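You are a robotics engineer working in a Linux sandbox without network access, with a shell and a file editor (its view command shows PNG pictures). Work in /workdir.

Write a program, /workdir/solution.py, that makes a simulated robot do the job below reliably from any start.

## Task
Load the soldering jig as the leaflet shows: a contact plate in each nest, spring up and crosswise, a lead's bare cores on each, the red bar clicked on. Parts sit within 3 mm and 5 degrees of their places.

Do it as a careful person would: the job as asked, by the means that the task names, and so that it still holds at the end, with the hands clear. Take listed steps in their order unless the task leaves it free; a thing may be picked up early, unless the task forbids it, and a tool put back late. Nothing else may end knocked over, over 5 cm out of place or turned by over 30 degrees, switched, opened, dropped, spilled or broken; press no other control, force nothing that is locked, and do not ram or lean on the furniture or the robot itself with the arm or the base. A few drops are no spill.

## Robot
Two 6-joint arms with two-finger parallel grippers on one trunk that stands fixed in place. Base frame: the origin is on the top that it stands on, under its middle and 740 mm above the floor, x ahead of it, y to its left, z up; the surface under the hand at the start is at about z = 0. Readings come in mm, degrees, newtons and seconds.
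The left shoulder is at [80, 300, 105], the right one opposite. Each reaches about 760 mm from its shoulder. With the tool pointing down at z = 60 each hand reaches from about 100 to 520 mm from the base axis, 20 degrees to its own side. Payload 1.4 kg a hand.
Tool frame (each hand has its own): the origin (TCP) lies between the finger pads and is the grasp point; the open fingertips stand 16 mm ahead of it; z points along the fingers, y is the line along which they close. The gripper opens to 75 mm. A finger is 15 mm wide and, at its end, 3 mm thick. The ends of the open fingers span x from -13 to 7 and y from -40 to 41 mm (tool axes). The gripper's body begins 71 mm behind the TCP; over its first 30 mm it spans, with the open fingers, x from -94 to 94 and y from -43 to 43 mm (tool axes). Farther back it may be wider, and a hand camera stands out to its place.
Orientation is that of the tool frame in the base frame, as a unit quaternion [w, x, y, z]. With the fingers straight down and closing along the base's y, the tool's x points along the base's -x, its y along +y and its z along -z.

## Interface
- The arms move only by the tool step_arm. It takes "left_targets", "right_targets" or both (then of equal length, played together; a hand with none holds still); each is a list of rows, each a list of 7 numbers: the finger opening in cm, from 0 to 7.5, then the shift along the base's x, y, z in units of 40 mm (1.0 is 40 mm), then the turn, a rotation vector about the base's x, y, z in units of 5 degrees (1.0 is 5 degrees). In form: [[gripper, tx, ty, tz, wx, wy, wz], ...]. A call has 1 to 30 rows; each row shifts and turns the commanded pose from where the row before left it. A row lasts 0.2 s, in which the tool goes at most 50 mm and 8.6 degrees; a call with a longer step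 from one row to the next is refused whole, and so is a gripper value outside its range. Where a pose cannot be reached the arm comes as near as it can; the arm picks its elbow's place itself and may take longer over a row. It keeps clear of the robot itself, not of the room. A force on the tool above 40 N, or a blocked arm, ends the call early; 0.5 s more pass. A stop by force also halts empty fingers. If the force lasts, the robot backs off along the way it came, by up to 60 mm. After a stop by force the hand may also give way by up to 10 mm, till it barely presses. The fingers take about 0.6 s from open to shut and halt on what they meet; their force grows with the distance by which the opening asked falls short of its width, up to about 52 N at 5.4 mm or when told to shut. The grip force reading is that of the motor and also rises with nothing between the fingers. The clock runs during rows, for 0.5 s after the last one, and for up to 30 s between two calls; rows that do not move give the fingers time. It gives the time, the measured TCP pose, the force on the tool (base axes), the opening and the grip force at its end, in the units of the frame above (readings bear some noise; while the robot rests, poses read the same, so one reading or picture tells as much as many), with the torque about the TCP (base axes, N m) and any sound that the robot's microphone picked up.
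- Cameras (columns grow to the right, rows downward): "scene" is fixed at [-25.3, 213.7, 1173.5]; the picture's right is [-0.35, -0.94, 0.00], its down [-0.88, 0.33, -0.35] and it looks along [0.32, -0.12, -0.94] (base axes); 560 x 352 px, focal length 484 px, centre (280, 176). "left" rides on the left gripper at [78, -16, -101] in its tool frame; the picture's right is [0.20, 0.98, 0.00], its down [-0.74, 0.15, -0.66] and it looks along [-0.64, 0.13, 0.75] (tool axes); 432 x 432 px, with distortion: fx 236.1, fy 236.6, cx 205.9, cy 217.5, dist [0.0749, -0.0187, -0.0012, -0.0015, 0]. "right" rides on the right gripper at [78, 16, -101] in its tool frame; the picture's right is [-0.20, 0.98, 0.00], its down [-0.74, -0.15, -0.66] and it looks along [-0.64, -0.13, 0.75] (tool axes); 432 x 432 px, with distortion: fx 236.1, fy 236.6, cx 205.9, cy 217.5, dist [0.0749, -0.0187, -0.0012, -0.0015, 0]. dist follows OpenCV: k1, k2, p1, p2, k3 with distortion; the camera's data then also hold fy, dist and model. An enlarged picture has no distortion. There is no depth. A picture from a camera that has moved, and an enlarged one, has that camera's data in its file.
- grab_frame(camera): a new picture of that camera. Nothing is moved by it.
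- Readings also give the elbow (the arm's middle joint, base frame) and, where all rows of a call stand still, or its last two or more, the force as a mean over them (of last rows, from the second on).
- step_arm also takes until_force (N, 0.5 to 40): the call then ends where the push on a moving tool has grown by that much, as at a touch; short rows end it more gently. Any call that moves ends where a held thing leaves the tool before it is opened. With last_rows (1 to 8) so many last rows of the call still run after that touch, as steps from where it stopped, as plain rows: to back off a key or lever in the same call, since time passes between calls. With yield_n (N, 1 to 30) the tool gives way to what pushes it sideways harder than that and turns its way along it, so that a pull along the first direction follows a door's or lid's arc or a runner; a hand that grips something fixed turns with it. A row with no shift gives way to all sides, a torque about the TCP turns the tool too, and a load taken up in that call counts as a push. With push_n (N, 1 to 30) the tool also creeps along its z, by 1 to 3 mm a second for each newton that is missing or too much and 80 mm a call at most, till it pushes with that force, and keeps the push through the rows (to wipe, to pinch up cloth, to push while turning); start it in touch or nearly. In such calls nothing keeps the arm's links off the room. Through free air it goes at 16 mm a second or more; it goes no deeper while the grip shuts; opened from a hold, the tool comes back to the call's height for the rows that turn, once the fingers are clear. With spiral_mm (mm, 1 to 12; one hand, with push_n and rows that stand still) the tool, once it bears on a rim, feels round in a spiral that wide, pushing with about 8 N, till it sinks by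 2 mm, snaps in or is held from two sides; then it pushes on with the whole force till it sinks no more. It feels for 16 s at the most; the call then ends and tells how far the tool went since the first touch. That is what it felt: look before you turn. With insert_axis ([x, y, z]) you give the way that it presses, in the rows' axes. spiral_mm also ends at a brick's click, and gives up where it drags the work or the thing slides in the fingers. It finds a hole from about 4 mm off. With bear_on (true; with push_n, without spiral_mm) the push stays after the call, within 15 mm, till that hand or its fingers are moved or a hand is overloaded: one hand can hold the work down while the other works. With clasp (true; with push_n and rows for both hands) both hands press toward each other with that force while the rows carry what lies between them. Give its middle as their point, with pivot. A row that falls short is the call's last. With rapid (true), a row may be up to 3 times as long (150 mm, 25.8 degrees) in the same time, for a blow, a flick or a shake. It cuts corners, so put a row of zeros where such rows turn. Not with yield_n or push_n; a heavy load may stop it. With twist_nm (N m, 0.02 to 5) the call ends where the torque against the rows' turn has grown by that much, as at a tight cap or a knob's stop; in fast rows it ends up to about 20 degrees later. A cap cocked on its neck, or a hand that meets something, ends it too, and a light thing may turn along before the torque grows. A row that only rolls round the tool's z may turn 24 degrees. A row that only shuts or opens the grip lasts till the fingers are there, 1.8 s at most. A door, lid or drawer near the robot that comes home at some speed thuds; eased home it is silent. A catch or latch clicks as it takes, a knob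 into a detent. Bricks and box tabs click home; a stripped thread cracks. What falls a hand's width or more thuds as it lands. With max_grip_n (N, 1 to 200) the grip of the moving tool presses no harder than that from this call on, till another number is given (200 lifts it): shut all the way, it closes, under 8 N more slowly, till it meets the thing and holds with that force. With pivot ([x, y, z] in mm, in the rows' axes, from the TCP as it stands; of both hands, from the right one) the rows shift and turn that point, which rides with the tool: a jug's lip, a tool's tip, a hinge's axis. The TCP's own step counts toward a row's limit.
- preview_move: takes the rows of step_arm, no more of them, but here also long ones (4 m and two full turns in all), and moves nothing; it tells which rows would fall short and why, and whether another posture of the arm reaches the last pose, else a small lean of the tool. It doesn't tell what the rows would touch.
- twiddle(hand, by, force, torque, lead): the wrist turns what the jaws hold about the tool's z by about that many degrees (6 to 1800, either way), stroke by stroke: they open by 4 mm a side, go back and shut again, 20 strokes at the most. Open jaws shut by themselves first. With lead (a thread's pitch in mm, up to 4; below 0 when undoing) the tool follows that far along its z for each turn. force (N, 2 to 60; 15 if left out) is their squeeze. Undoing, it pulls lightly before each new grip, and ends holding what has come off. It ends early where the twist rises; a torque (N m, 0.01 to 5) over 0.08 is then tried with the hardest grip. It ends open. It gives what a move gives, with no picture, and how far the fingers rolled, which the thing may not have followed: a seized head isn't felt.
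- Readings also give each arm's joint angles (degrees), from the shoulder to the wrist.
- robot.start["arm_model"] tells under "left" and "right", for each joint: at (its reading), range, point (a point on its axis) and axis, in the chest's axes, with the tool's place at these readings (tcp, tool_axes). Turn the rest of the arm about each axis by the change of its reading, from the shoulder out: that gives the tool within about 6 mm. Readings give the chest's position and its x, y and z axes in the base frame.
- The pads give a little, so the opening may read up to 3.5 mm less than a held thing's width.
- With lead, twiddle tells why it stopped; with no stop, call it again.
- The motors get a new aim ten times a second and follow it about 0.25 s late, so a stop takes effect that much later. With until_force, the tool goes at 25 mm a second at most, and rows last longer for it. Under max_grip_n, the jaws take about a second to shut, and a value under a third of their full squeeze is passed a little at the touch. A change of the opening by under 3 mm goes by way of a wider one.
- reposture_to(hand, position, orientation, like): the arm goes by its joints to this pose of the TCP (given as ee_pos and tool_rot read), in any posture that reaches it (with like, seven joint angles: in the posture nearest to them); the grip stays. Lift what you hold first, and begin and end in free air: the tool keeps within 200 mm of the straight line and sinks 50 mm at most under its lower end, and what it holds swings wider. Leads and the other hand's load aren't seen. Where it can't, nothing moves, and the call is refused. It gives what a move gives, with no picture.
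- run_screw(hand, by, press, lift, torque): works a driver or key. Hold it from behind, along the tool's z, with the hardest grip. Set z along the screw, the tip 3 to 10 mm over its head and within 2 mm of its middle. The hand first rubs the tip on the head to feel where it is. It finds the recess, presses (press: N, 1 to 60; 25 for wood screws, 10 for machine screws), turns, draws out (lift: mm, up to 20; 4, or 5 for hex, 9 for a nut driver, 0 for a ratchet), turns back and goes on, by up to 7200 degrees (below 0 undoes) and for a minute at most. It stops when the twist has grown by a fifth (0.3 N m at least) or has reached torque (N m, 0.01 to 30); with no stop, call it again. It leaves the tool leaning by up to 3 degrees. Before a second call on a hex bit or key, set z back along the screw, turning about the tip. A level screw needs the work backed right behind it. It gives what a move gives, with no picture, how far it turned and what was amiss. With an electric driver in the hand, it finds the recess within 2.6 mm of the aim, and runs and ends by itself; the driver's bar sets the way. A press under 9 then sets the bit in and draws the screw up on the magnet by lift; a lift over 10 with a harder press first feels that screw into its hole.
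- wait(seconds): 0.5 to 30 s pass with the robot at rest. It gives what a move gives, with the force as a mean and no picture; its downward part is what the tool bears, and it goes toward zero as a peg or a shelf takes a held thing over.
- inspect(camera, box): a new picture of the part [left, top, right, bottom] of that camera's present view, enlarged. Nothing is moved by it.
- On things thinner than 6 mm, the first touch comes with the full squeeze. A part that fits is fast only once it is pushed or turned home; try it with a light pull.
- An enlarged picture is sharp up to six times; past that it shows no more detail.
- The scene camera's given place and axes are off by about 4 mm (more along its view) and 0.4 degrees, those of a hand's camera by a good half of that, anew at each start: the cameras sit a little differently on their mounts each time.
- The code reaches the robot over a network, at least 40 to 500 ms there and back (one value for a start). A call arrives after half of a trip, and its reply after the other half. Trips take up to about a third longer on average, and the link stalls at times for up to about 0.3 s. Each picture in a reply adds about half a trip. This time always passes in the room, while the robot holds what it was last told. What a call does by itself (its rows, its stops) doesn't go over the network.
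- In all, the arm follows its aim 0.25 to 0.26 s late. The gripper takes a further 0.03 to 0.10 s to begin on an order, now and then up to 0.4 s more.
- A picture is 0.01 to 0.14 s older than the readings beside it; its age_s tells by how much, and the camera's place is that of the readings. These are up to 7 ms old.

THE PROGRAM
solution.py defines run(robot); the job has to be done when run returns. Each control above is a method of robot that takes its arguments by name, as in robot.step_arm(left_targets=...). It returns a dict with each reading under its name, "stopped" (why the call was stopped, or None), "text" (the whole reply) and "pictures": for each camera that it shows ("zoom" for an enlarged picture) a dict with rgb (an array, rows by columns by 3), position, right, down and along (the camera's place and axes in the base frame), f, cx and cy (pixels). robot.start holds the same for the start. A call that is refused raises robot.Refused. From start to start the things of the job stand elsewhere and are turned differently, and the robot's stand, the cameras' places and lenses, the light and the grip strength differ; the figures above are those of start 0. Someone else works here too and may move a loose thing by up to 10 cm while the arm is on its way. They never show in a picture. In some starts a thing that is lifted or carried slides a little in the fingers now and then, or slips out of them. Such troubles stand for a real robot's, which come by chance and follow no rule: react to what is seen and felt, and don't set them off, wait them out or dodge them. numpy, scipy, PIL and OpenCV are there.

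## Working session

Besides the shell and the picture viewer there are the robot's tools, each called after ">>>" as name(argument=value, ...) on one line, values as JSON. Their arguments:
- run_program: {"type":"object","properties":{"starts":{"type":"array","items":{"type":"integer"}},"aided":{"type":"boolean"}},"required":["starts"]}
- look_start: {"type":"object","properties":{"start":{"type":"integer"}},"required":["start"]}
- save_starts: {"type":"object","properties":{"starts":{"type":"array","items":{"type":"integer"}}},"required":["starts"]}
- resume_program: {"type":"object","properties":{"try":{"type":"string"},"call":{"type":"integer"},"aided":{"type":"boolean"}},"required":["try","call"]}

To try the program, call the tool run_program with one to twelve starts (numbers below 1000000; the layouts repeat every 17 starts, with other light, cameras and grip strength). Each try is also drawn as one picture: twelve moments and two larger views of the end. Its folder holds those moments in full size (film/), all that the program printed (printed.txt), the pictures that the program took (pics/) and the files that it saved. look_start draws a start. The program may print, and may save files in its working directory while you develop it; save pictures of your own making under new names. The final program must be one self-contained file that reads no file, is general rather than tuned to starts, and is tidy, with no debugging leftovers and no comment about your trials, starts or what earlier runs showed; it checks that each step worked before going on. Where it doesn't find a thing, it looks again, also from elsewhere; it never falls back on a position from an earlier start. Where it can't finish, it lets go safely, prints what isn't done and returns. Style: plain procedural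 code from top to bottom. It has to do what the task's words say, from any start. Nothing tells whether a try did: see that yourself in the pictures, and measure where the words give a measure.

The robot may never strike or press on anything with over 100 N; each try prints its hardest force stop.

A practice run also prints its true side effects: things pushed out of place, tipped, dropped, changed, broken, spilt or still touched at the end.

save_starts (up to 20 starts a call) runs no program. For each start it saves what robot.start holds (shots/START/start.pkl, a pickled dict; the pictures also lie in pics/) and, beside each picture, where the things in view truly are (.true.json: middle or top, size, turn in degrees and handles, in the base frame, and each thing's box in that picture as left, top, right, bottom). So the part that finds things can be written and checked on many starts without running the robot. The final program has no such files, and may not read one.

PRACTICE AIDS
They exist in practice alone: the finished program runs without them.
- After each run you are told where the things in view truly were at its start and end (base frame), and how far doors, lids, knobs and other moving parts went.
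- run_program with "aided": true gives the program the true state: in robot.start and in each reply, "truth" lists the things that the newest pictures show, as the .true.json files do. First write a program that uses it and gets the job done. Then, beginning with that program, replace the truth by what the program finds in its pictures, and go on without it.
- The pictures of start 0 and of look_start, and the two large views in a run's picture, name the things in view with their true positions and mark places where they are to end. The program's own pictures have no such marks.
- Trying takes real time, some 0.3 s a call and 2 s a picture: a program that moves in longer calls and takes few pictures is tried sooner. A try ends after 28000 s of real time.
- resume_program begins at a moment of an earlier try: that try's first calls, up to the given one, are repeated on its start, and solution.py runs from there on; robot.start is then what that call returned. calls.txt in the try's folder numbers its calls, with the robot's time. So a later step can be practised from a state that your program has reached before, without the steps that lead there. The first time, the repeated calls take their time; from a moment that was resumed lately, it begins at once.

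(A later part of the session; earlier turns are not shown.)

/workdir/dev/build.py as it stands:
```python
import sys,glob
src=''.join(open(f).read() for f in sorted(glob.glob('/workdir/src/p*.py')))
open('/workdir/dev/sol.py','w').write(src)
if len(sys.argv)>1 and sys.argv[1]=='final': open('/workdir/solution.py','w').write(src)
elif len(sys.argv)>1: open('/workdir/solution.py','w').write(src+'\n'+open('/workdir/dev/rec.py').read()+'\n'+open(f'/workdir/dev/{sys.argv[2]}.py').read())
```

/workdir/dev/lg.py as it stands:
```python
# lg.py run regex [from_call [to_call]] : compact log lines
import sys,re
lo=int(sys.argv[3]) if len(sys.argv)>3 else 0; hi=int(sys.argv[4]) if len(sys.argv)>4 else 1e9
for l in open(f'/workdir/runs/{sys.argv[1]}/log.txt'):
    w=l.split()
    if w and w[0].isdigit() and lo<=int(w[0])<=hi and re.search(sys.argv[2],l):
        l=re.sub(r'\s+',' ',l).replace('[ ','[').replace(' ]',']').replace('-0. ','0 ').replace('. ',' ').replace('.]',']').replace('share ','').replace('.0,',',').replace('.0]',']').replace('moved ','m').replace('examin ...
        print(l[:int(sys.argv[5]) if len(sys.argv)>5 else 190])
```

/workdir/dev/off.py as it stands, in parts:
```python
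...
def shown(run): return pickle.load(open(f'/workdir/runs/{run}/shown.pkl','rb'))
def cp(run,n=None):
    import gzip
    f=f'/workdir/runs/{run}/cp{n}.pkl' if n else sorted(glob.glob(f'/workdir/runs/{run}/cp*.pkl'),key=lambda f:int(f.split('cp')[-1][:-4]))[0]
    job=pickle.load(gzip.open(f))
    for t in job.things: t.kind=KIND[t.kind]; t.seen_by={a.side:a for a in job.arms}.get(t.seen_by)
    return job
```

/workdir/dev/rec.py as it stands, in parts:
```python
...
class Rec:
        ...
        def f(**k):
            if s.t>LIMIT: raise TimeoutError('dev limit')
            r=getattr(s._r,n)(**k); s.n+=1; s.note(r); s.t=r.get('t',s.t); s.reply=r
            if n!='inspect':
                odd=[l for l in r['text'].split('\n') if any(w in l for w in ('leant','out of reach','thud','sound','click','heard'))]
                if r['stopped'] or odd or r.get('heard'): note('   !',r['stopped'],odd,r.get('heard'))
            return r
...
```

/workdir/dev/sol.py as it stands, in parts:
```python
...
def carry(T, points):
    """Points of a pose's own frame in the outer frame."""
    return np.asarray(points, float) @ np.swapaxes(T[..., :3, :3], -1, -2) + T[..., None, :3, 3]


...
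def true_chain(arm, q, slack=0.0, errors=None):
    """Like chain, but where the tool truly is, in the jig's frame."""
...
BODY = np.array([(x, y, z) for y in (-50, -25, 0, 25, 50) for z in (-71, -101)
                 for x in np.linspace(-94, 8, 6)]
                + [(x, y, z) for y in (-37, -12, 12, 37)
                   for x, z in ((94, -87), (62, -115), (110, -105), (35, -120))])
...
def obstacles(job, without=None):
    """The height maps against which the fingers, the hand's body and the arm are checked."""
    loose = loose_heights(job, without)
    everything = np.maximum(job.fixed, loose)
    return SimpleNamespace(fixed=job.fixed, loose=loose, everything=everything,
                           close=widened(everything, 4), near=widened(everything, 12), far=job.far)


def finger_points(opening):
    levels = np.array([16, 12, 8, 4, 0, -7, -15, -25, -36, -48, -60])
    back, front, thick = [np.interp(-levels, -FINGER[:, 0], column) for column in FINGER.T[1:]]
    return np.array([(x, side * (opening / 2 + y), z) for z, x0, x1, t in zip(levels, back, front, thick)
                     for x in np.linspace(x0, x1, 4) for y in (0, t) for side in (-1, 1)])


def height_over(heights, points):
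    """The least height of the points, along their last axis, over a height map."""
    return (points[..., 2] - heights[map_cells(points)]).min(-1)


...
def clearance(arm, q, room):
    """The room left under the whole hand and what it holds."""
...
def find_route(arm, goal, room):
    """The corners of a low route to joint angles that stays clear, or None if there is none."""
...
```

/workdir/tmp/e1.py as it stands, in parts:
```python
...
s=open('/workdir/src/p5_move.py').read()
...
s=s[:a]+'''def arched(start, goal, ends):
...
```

```bash
cd /workdir; for s in 69 70 73 84; do echo == $s; python3 dev/lg.py 025_start$s 'NO ROUTE' | cut -d' ' -f1,5- | awk '!s[$2 $3 $9 $10]++' | head -8; done; tail -3 runs/025_start84/log.txt | cut -c1-200; ls runs/025_start84 | head -40 | tr '\n' ' '; dmesg 2>/dev/null | tail -3
cat > tmp/r4.py <<'EOF'
import sys,gzip; sys.path.insert(0,'/workdir/dev')
from off import *
import re
for run in sys.argv[1:]:
    cps=sorted(int(f.split('cp')[-1][:-4]) for f in glob.glob(f'runs/{run}/cp*.pkl')); seen=set()
    for l in open(f'runs/{run}/log.txt'):
        if 'NO ROUTE' not in l: continue
        n=int(l.split()[0]); a,b=[np.array(x.split(),float) for x in re.findall(r'\[([^\]]*)\]',l)]
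        key=tuple(np.round(np.r_[a,b]/8))
        if key in seen: continue
        seen.add(key)
        job=cp(run,max([c for c in cps if c<=n] or cps[:1])); arm=job.arms['right' in l]; arm.q=a; arm.opening=12; room=obstacles(job)
        out=[]
        for q in (a,b):
            T,_,J=true_chain(arm,q); body=carry(T,BODY); wrist=np.concatenate([J[3:5],carry(T,[(-44,0,-130)])]); sh=carry(arm.base,arm.points[0]*[(1,1,1),(1,-1,1)])
            out.append((T[:3,3].round().tolist(),np.round([height_over(room.near,body),height_over(room.far,wrist)-40,height_over(room.near,carry(T,finger_points(12)))]+[np.linalg.norm((body-s)[:,:2],axis=1).min() for s in sh]).tolist()))
        g=clearance(arm,np.linspace(a,b,14),room)
        print(run[-2:],n,arm.side,out,g.clip(-99).round().astype(int),find_route(arm,b,room) is not None)
EOF
python3 tmp/r4.py 025_start69 025_start70 025_start73 025_start84 | cut -c1-260 | head -30
```

```text
== 69
55 right [80.7 18.1 79.9 73.5 98.1 -39.7] [68.6 24.9 72.7 81.4 119.2 82.2] False 
551 left [53.6 14 92.6 74.9 75.5 86.2] [74.3 28 84.2 67.1 90.8 -19.6] False 
551 left [53.6 14 92.6 74.9 75.5 86.2] [56.1 0.5 105.1 53.2 68.2 -41.9] False 
555 left [53.4 13.5 93.4 74.5 75.4 85.9] [72.3 18.3 96.3 55 86.3 -21.1] False 
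559 left [53.5 13.6 92.1 75.4 75.5 86.1] [74.3 27.6 84.3 66.9 90.7 -19.5] False 
559 left [53.5 13.6 92.1 75.4 75.5 86.1] [53.9 7.2 96.9 62.5 63.2 -60.2] False 
== 70
48 right [65.5 -23.3 127.9 60.5 92.8 51.7] [53 36.9 58.6 77.6 87.5 112] False 
== 73
483 right [-49.6 -3.2 104.8 70.1 90.2 -0.3] [5.8 -9.3 117.6 68.9 76.5 98.7] False 
546 right [42.8 -8.1 110.4 75.5 91 -44.4] [-50 -3 105 70 90 0] False 
604 right [-49.4 -3 105 69.5 90.1 0.1] [8.1 -14.6 121.8 69.5 76.5 101.1] False 
669 right [37.2 -4.3 106.9 75.4 90.9 -49.9] [-50 -3 105 70 90 0] False 
727 right [-49.6 -2.4 104.4 69.9 90.2 0.2] [7.3 -12.8 120.5 69.3 76.5 100.2] False 
727 right [-49.6 -2.4 104.4 69.9 90.2 0.2] [32.9 -6.6 108.4 68.2 78.2 -53.4] False 
794 right [37.4 -3.5 106.2 75.5 90.7 -49.2] [-50 -3 105 70 90 0] False 
== 84
230 left [70.3 36.8 66.6 77.4 88.5 73.2] [73.5 20.6 97.5 41.3 69.3 -37.2] False 
232 left [78.4 32.3 72.5 73.2 103.1 81.4] [73.6 20.4 98 40.6 69.6 -36.9] False 
234 left [70.7 37.4 65.8 77.7 89.1 74.2] [76 25.9 88.4 50.9 75.3 -36.5] False 
234 left [70.7 37.4 65.8 77.7 89.1 74.2] [77.4 34.1 69.9 79.8 73.6 -99.6] False 
236 left [70.7 37.5 65.7 78 89.2 74.1] [73.5 20.7 97.4 41.4 69.3 -37] False 
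238 left [70.6 37.4 65.6 77.9 89.1 74] [73.4 20.5 97.6 41.1 69.1 -37.2] False 
238 left [70.6 37.4 65.6 77.9 89.1 74] [71.2 16.4 99.1 43.9 66.6 -40.9] False 
240 left [78.4 32.5 72.1 73.5 103.1 81.5] [73.6 20.3 98 40.6 69.8 -36.8] False 
664 1324     align [ 0.1 -0.6  0.4] [-0.03, 0.04, -0.03] 0.62/365
665 1324 sight bar #115 at [21.7  0.6 32.8] yaw -90 tilt 1 moved [-0.  -0.2 -0.5 -0.3  0.3 -0.1] share 0.59/123 TRUE [349.0, -50.0, 46.0] y90.0 t0
665 1324 left [-0.1  0.6  1.1 -1.2  0.  -0.1]
cp112.pkl cp135.pkl cp159.pkl cp182.pkl cp212.pkl cp227.pkl cp232.pkl cp234.pkl cp236.pkl cp238.pkl cp240.pkl cp242.pkl cp295.pkl cp300.pkl cp302.pkl cp304.pkl cp306.pkl cp308.pkl cp310.pkl cp312.pkl cp396.pkl cp402.pkl cp438.pkl cp470.pkl cp503.pkl cp536.pkl cp571.pkl cp601.pkl cp638.pkl log.txt pics printed.txt solution.py 69 55 right [([-228.0, -89.0, 145.0], [201.0, -1658.0, 127.0, 253.0, 154.0]), ([-151.0, -94.0, 133.0], [163.0, 216.0, 104.0, 344.0, 161.0])] [-99 -99 -99 -99 -99 -99 -99 -99 -99 -99 -99 -99 -99  51] False
69 551 left [([-191.0, -162.0, 124.0], [133.0, 163.0, 80.0, 271.0, 236.0]), ([-202.0, -187.0, 58.0], [100.0, 148.0, 14.0, 229.0, 191.0])] [ 80 -99 -99 -99 -99 -99 -99 -99  37  32  27  23  18  14] False
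69 551 left [([-191.0, -162.0, 124.0], [133.0, 163.0, 80.0, 271.0, 236.0]), ([-160.0, -145.0, 125.0], [113.0, 208.0, 96.0, 202.0, 298.0])] [ 80 -99  82 -99 -99  86  85  84  84  84  83  90  98  96] False
69 555 left [([-192.0, -160.0, 124.0], [132.0, 162.0, 75.0, 269.0, 238.0]), ([-202.0, -185.0, 62.0], [98.0, 157.0, 13.0, 212.0, 207.0])] [ 75 -99 -99 -99 -99 -99 -99 -99  33  28  24  19  16  13] False
69 559 left [([-191.0, -162.0, 129.0], [137.0, 167.0, 81.0, 271.0, 237.0]), ([-202.0, -188.0, 60.0], [100.0, 150.0, 13.0, 229.0, 190.0])] [ 81 -99 -99 -99 -99 -99 -99 -99  36  31  26  22  17  13] False
69 559 left [([-191.0, -162.0, 129.0], [137.0, 167.0, 81.0, 271.0, 237.0]), ([-149.0, -151.0, 127.0], [115.0, 196.0, 98.0, 249.0, 303.0])] [ 81 -99  83 -99  87  87  86  85  90  89  97  96  95  98] False
70 48 right [([-215.0, -145.0, 106.0], [161.0, 200.0, 87.0, 118.0, 377.0]), ([-27.0, 63.0, 119.0], [146.0, 192.0, 90.0, 366.0, 203.0])] [ 46  69 -99 -99 -99 -99 -99 -99  97  87  85  82  90  91] False
73 483 right [([-153.0, -737.0, 137.0], [206.0, 232.0, 120.0, 87.0, 666.0]), ([-82.0, -444.0, 124.0], [167.0, 198.0, 80.0, 145.0, 445.0])] [15 13  5  1  8 23 42 62 73 76 81 83 80 73] False
73 546 right [([-136.0, -432.0, 133.0], [174.0, 223.0, 87.0, 105.0, 394.0]), ([-153.0, -737.0, 136.0], [204.0, 230.0, 119.0, 88.0, 666.0])] [ 33  25  17  11   5   1  -2  -4 -99  -3   0   4   9  16] False
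73 604 right [([-150.0, -737.0, 136.0], [204.0, 230.0, 119.0, 89.0, 666.0]), ([-106.0, -438.0, 124.0], [167.0, 198.0, 80.0, 121.0, 430.0])] [ 17  12   2 -99   4  20  39  55  61  63  66  65  59  49] False
73 669 right [([-108.0, -440.0, 134.0], [174.0, 224.0, 88.0, 132.0, 411.0]), ([-153.0, -737.0, 136.0], [204.0, 230.0, 119.0, 88.0, 666.0])] [60 49 40 31 23 16 11  7  4  3  4  6 10 16] False
73 727 right [([-150.0, -739.0, 136.0], [204.0, 230.0, 119.0, 91.0, 668.0]), ([-98.0, -411.0, 132.0], [171.0, 229.0, 88.0, 143.0, 409.0])] [19 14 10  9  9 10 14 19 25 32 40 50 60 71] False
73 794 right [([-107.0, -437.0, 134.0], [175.0, 224.0, 88.0, 133.0, 409.0]), ([-153.0, -737.0, 136.0], [204.0, 230.0, 119.0, 88.0, 666.0])] [61 50 40 32 24 17 12  8  5  4  4  7 11 16] False
84 230 left [([-175.0, -60.0, 75.0], [110.0, 129.0, 44.0, 372.0, 145.0]), ([-186.0, -58.0, 52.0], [48.0, 135.0, 20.0, 284.0, 158.0])] [ 35 -99 -99 -99 -99 -99 -99 -99 -99  25  23  21  20  20] False
84 232 left [([-193.0, -63.0, 75.0], [132.0, 159.0, 43.0, 371.0, 140.0]), ([-186.0, -58.0, 51.0], [47.0, 134.0, 19.0, 284.0, 158.0])] [ 30 -99 -99 -99 -99 -99 -99 -99 -99 -99  22  20  20  19] False
84 234 left [([-176.0, -63.0, 74.0], [109.0, 128.0, 43.0, 375.0, 141.0]), ([-187.0, -60.0, 51.0], [65.0, 137.0, 20.0, 290.0, 141.0])] [ 31 -99 -99 -99 -99 -99 -99 -99 -99  20  20  22  20  20] False
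84 234 left [([-176.0, -63.0, 74.0], [109.0, 128.0, 43.0, 375.0, 141.0]), ([-188.0, -61.0, 74.0], [97.0, 171.0, 42.0, 369.0, 132.0])] [ 31 -99 -99 -99 -99 -99  30  33  42  40  26  17  15  22] False
84 238 left [([-175.0, -62.0, 75.0], [110.0, 129.0, 43.0, 375.0, 142.0]), ([-180.0, -43.0, 71.0], [63.0, 154.0, 39.0, 274.0, 177.0])] [ 32 -99 -99 -99 -99 -99 -99 -99 -99  39  38  38  38  39] False
84 242 left [([-157.0, -53.0, 67.0], [81.0, 106.0, 38.0, 369.0, 143.0]), ([-188.0, -59.0, 52.0], [64.0, 137.0, 20.0, 290.0, 142.0])] [ 33  37  34 -99 -99 -99 -99 -99 -99  21  20  19  19  20] False
84 242 left [([-157.0, -53.0, 67.0], [81.0, 106.0, 38.0, 369.0, 143.0]), ([-208.0, -61.0, 72.0], [128.0, 162.0, 41.0, 369.0, 130.0])] [ 33  36 -99 -99 -99 -99 -99  33  39  35  17   7   9  20] False
84 300 left [([-193.0, -62.0, 72.0], [129.0, 157.0, 40.0, 371.0, 140.0]), ([-186.0, -59.0, 52.0], [64.0, 137.0, 20.0, 289.0, 143.0])] [ 30 -99 -99 -99 -99 -99 -99 -99 -99 -99  19  22  21  20] False
84 306 left [([-158.0, -54.0, 66.0], [80.0, 104.0, 36.0, 370.0, 143.0]), ([-187.0, -59.0, 52.0], [64.0, 137.0, 20.0, 290.0, 142.0])] [ 33  36  33 -99 -99 -99 -99 -99 -99  21  20  19  19  20] False
84 306 left [([-158.0, -54.0, 66.0], [80.0, 104.0, 36.0, 370.0, 143.0]), ([-207.0, -61.0, 73.0], [127.0, 163.0, 42.0, 369.0, 130.0])] [ 33  35 -99 -99 -99 -99 -99  33  39  35  17   7   9  20] False
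84 308 left [([-162.0, -47.0, 66.0], [74.0, 104.0, 36.0, 342.0, 142.0]), ([-187.0, -59.0, 52.0], [64.0, 137.0, 19.0, 290.0, 142.0])] [ 32  34  33 -99 -99 -99 -99 -99 -99 -99  19  18  18  19] False
84 310 left [([-159.0, -53.0, 68.0], [76.0, 106.0, 39.0, 368.0, 143.0]), ([-187.0, -58.0, 52.0], [47.0, 135.0, 20.0, 284.0, 158.0])] [ 33  38  35 -99 -99 -99 -99 -99 -99  20  19  18  19  20] False
84 312 left [([-167.0, -38.0, 63.0], [71.0, 101.0, 33.0, 305.0, 148.0]), ([-186.0, -59.0, 52.0], [63.0, 137.0, 20.0, 290.0, 143.0])] [ 34  33  34 -99 -99 -99 -99 -99 -99 -99  22  19  19  20] False
84 312 left [([-167.0, -38.0, 63.0], [71.0, 101.0, 33.0, 305.0, 148.0]), ([-189.0, -57.0, 74.0], [97.0, 171.0, 42.0, 294.0, 134.0])] [ 34  34  36 -99 -99 -99 -99 -99 -99 -99 -99  27  29  24] False
84 315 left [([-212.0, -62.0, 73.0], [102.0, 167.0, 41.0, 370.0, 130.0]), ([-93.0, 526.0, 135.0], [199.0, 225.0, 119.0, 108.0, 686.0])] [20 49 31 52 56 43 72 73 78 72 60 55 47 36] False
84 315 left [([-212.0, -62.0, 73.0], [102.0, 167.0, 41.0, 370.0, 130.0]), ([-19.0, 392.0, 135.0], [183.0, 225.0, 101.0, 108.0, 626.0])] [ 20 -99 -99 -99  41  61  66  71  82  81  68  61  50  36] False
84 315 left [([-212.0, -62.0, 73.0], [102.0, 167.0, 41.0, 370.0, 130.0]), ([-49.0, 242.0, 135.0], [183.0, 225.0, 119.0, 108.0, 462.0])] [ 20 -99 -99 -99 -99 -99 -99  59  64  86  73  64  52  36] False
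```

```bash
cd /workdir; python3 dev/lg.py 025_start77 '.' 185 300 170 | grep -v "align\|checkpoint" | head -60
```

```text
185 325 ex plate #20 at [135.3 -266.7 34.6] yaw 154 tilt 35 m[11.3 -16.7 32.1 47.7 -8.1 148.5] 0.34/26 
236 400 spotted b[-202 -472 12]0.51 l[-94 144 12]0.93 l[-20 388 20]0.88 l[-28 244 20]0.88 l[-22 340 20]0.88 l[-86 524 4]0.85 l[-80 496 20]0.62 l[-86 24 12]0.57 p[168 -330
238 411 ex plate #21 at [170.7 -329.6 -1.8] yaw 173 tilt 1 m[2.7 0.4 -4.3 -1.6 0.3 173.1] 0.53/104 
240 422 ex plate #22 at [16.3 -280.9 -1.9] yaw -92 tilt 1 m[-1.7 -0.9 -4.4 -0.8 -0.6 -92] 0.60/120 
240 422 plan plate left 0 9.39 [118.3 -50 22] tilt 0 [-3 -3.6 22.9 15.7 -15.7 89] 12 
243 436 ex plate #23 at [19.5 -280.9 0.1] yaw -92 tilt 0 m[3.2 0 2 0.7 0.2 0.2] 0.61/113 
245 445 sight plate #24 at [19.4 -280.7 0.4] yaw -92 tilt 0 m[-0.1 0.2 0.3 -0.1 -0.7 -0.2] 0.60/124 
246 449 at grasp [1 -1 -0.1] [-1.5 -0.1 0.3] 
247 450 shut 0.80 
248 451 lifted 0.80 [-0.1 0 -1.6] 
249 451 sight plate #25 at [20.6 -279.6 27.5] yaw -92 tilt 0 m[0.3 0.1 0.2 0.1 0.8 0] 0.46/74 
252 456 sight plate #26 at [117.2 -48.1 58.8] yaw 180 tilt 1 m[0 0.1 0.1 -0.1 0 0.1] 0.42/75 
254 460 hover [0.1 1.4 0 0.2 -0.2 -0.1] 
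256 463 hover [0.8 0.1 -0.2 0 -0.2 0] 
259 467 sight plate #27 at [119 -51 22] yaw 180 tilt 0 m[0 0 0 0 -0.1 0.1] 0.47/75 
259 467 down [-0.4 0.7 1.2] [0.7 -1 0 -0.1 -0.3 -0] 
263 470 sight plate #28 at [118.9 -50.6 22.1] yaw 180 tilt 0 m[-0.1 0.4 0.1 0.2 0.4 0] 0.53/124 
263 470 left [0.6 -0.6 0.1 0 0.2 -0] 
266 473 cf plate #29 at [118.7 -50 22.2] yaw 180 tilt 1 m[0.4 0 0.2 -0.4 0.3 -0] 0.61/125 TRUE [495, 150, 29] y179.0 t0 
268 477 ex plate #30 at [-12 11.5 12.2] yaw 148 tilt 0 m[-2 1.5 1.7 -0.2 -0.5 147.8] 0.65/114 
268 477 plan plate left 0 0.97 [118.3 0 22] tilt 0 [-3 -0.5 21.8 0 0 -90] 12 
270 486 sight plate #31 at [-11.5 12.3 12.3] yaw 148 tilt 0 m[0.4 0.8 0.1 -0.4 0.1 -0.3] 0.67/125 
271 489 at grasp [-0.4 0.1 -0.3] [0.2 -0.2 0.6] 
272 491 shut 0.60 
273 492 lifted 0.60 [-1 -0.4 -0.8] 
274 492 sight plate #32 at [-10.6 12.2 41.3] yaw 147 tilt 0 m[-0.1 0.2 -0.1 -0.2 0.2 0.2] 0.70/61 
277 494 sight plate #33 at [117.1 1.6 55.6] yaw 179 tilt 0 m[0 0 0 -0.1 0 0.1] 0.65/62 
279 498 hover [2.6 1.5 2.8 0.1 -0.4 -0] 
281 501 hover [0 0.2 -1.6 0.1 0.2 -0.1] 
284 505 sight plate #34 at [118.1 0.3 21.8] yaw -180 tilt 1 m[0 -0.2 0.2 0.6 0 0.1] 0.55/62 
284 505 down [2 -1.1 2.7] [-0.2 0.3 -0.2 0.7 0.1 0] 
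288 508 sight plate #35 at [117.8 0.2 22.5] yaw 180 tilt 0 m[-0.3 -0.2 0.6 -0.7 -0.1 -0.1] 0.60/125 
288 508 left [-0.5 0.2 0.5 0 0 -0.1] 
291 510 cf plate #36 at [118 -0.2 23.3] yaw -180 tilt 0 m[-0.3 -0.2 1.3 0.2 -0.1 0.3] 0.58/125 TRUE [496, 201, 29] y-180.0 t0 
293 515 ex plate #37 at [-92.7 393.5 5.9] yaw -13 tilt 96 m[-0.7 -12.5 3.4 97.4 32.3 -61.6] 0.17/124 
295 522 ex plate #38 at [-89.7 394.6 8.4] yaw -111 tilt 44 m[2.3 -11.4 5.9 4.2 49.8 -96.4] 0.22/117 
```

```bash
cd /workdir; python3 dev/lg.py 025_start77 '.' 0 186 400 | grep -v "align\|checkpoint\| jig " | grep "spotted\|ex \|plan\|!\|sight plate #1[5-9]" | cut -c1-330;  python3 dev/lg.py 025_start77 'spotted' 186 600 500; python3 dev/lg.py 025_start77 'ex |plan|!' 296 600 150 | head -30
```

```text
110 180 spotted b[-202 -406 12]0.56 l[-84 522 4]0.91 l[-94 144 20]0.89 l[-28 244 20]0.88 l[-18 388 20]0.81 l[-22 340 20]0.79 l[-84 500 20]0.76 p[22 -374 4]0.80 p[124 -250 4]0.74 p[16 -280 4]0.69 p[-10 12 12]0.63 p[88 -52 12]0.54 
113 199 ex plate #0 at [86.8 -53 12.6] yaw 56 tilt 1 m[-1.2 -1 2.1 -0.6 -0.4 56.3] 0.64/124 
113 199 plan plate left 4 1.26 [118.3 100 22] tilt 0 [-3 1.6 22.6 -7.9 -7.9 -89.8] 12 
139 245 ex plate #7 at [22.8 -374.3 -1.5] yaw -145 tilt 1 m[0.8 -0.3 -4 -0.9 -0.5 -145.1] 0.56/126 
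139 245 plan plate left 0 3.19 [118.3 -100 22] tilt 0 [-3 -5.2 22.7 22 -22 88] 12 
142 262 ex plate #8 at [25.8 -375.2 1.5] yaw -145 tilt 1 m[2.9 -0.8 3.1 0 -0.8 -0.2] 0.55/116 
169 302 sight plate #15 at [117.3 -99.6 25.2] yaw -180 tilt 1 m[0 0.1 0 0 -0.1 0] 0.55/71 
174 309 sight plate #16 at [119.4 -101.7 22.3] yaw -180 tilt 0 m[0 0.1 0 0.1 -0.1 0] 0.41/72 
178 312 sight plate #17 at [117.8 -101.1 22.2] yaw 179 tilt 0 m[-1.6 0.5 0 0.3 0.2 -0.7] 0.47/125 
183 319 ex plate #19 at [139.6 -269.5 37.7] yaw 107 tilt 12 m[15.6 -19.5 35.2 4.8 13 106.1] 0.67/12 
185 325 ex plate #20 at [135.3 -266.7 34.6] yaw 154 tilt 35 m[11.3 -16.7 32.1 47.7 -8.1 148.5] 0.34/26 
236 400 spotted b[-202 -472 12]0.51 l[-94 144 12]0.93 l[-20 388 20]0.88 l[-28 244 20]0.88 l[-22 340 20]0.88 l[-86 524 4]0.85 l[-80 496 20]0.62 l[-86 24 12]0.57 p[168 -330 4]0.78 p[18 -280 4]0.70 p[-10 10 12]0.68 p[-92 406 4]0.46 
346 594 spotted b[-202 -410 12]0.59 l[-92 146 12]0.92 l[-84 522 4]0.92 l[-26 244 20]0.89 l[-18 388 20]0.83 l[-22 340 20]0.81 l[-82 498 20]0.81 l[-88 30 20]0.51 p[168 -332 4]0.78 
420 740 spotted b[-202 -406 12]0.51 l[-94 144 12]0.91 l[-28 244 20]0.88 l[-20 388 20]0.88 l[-10 338 20]0.84 l[-86 522 4]0.79 l[-86 500 20]0.67 l[-92 8 28]0.53 p[198 -344 12]0.51 
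474 829 spotted b[-200 -442 12]0.50 l[-94 144 12]0.91 l[-28 244 20]0.89 l[-20 388 20]0.88 l[-24 340 20]0.84 l[-90 526 4]0.80 l[-86 500 20]0.66 l[-88 32 20]0.53 p[192 -354 28]0.48 
528 916 spotted b[-200 -448 12]0.53 l[-92 146 12]0.94 l[-26 244 20]0.91 l[-86 524 4]0.89 l[-14 388 20]0.87 l[-20 340 20]0.86 l[-84 500 20]0.79 l[-88 28 20]0.51 p[198 -346 12]0.55 
348 603 plan plate right None 12.39 [-43.3 -569.2 0] tilt 0 [3.2 -1.4 11.9 3.9 18.4 -23.5] 38 
356 630 plan plate right None 12.46 [-64.1 -394.5 0] tilt 0 [3.2 -1.5 11.9 4.1 18.7 -24.6] 38 
```

View /workdir/runs/025_start77/film.png

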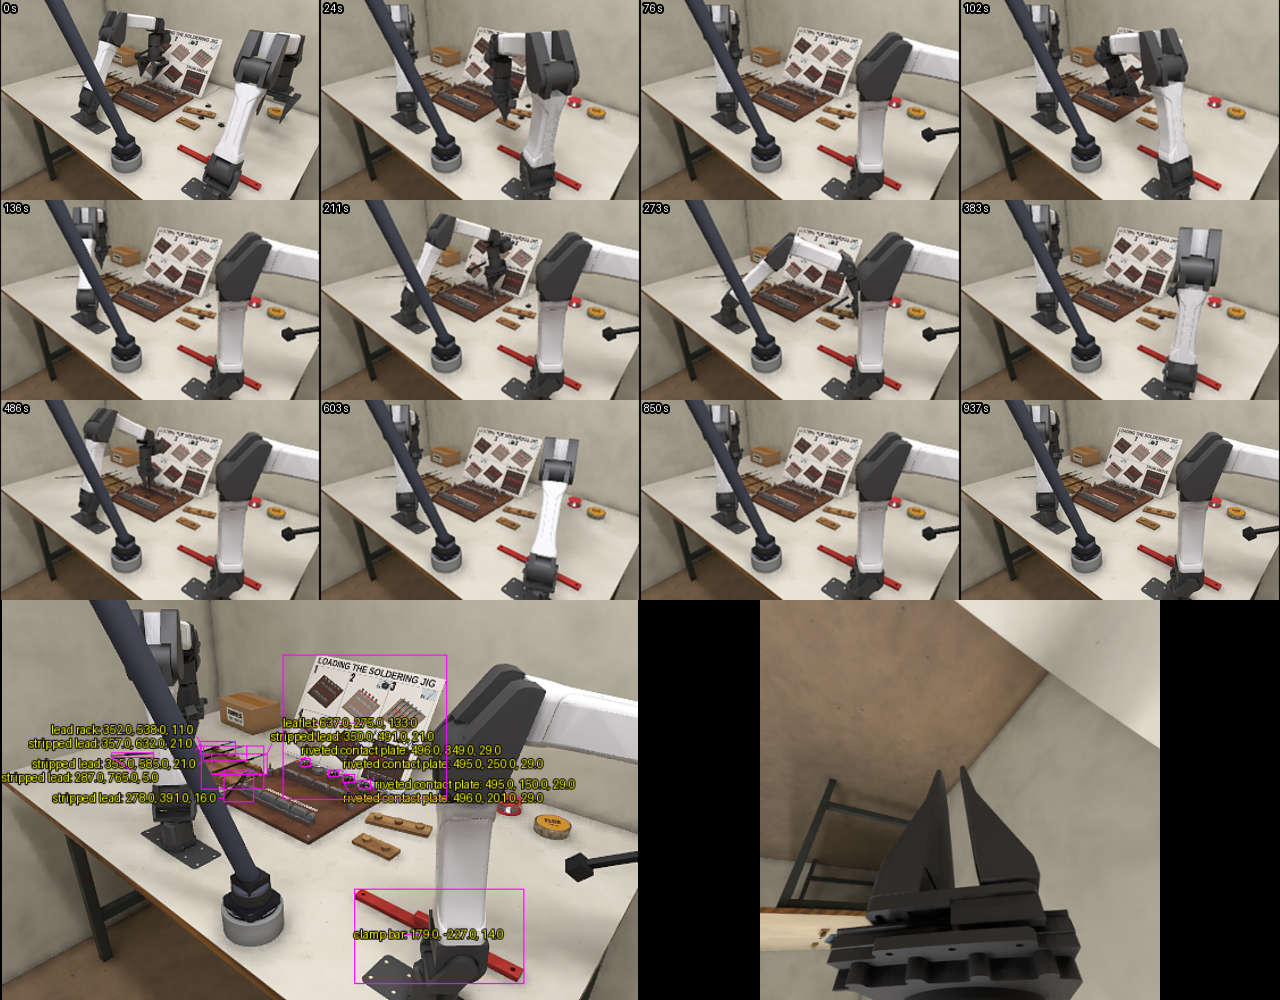

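```bash
cd /workdir; python3 dev/lg.py 025_start77 '.' 346 430 170 | grep -v "spotted\|checkpoint"; python3 - <<'EOF'
import sys; sys.path.insert(0,'/workdir/dev')
from off import *
S=shown('025_start77'); print([(i,s[0],s[1]) for i,s in enumerate(S) if s[0]>340])
EOF
```

```text
348 603 ex plate #39 at [170.8 -328.6 -0.7] yaw 172 tilt 1 m[2.8 3.4 -3.2 -1.7 0.9 171.5] 0.50/110 
348 603 plan plate right None 12.39 [-43.3 -569.2 0] tilt 0 [3.2 -1.4 11.9 3.9 18.4 -23.5] 38 
350 615 sight plate #40 at [169.1 -330.4 -1.1] yaw 173 tilt 1 m[-1.7 -1.8 -0.4 -0.1 1.7 1] 0.62/125 
351 619 at grasp [-2.6 2.1 6.4] [0.5 0.6 1.6] 
352 622 at grasp [-2.5 1.6 5.8] [-1 0.5 2.7] 
353 624 at grasp [-2.6 1.6 5.8] [-3.6 -2.7 0.5] 
356 630 ex plate #41 at [171.3 -330 -1] yaw 172 tilt 1 m[2.2 0.4 0.2 0.2 -1.5 -0.6] 0.54/112 
356 630 plan plate right None 12.46 [-64.1 -394.5 0] tilt 0 [3.2 -1.5 11.9 4.1 18.7 -24.6] 38 
358 644 sight plate #42 at [168.2 -329.3 -1.1] yaw 173 tilt 1 m[-3.1 0.8 -0.1 0 1.5 0.8] 0.61/125 
359 648 at grasp [-4.7 0.4 6] [-0.5 -0.4 0.3] 
360 651 at grasp [-3.7 0.7 5.3] [0 -1 2.2] 
361 653 at grasp [-4.3 0.3 5.1] [3.2 0.9 3.2] 
362 655 shut 0.00 
363 656 lifted 0.00 [1.5 1 -0.3] 
364 656 sight plate #43 at [168.3 -325.8 20.8] yaw 173 tilt 1 m[0 0 0 0 0 0] 0.00/72 
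368 664 ex plate #44 at [213.8 -342.6 0.6] yaw -120 tilt 1 m[45.5 -16.8 0.5 1 0.5 66.6] 0.47/77 
422 751 ex plate #45 at [214.8 -341.3 -0.6] yaw -121 tilt 1 m[16.8 2.7 -11.1 -0.9 -0.1 -120.9] 0.55/110 
[(39, 348, 'examine'), (40, 350, 'sight'), (41, 356, 'examine'), (42, 358, 'sight'), (43, 364, 'sight'), (44, 368, 'examine'), (45, 422, 'examine'), (46, 476, 'examine'), (47, 530, 'examine')]
```

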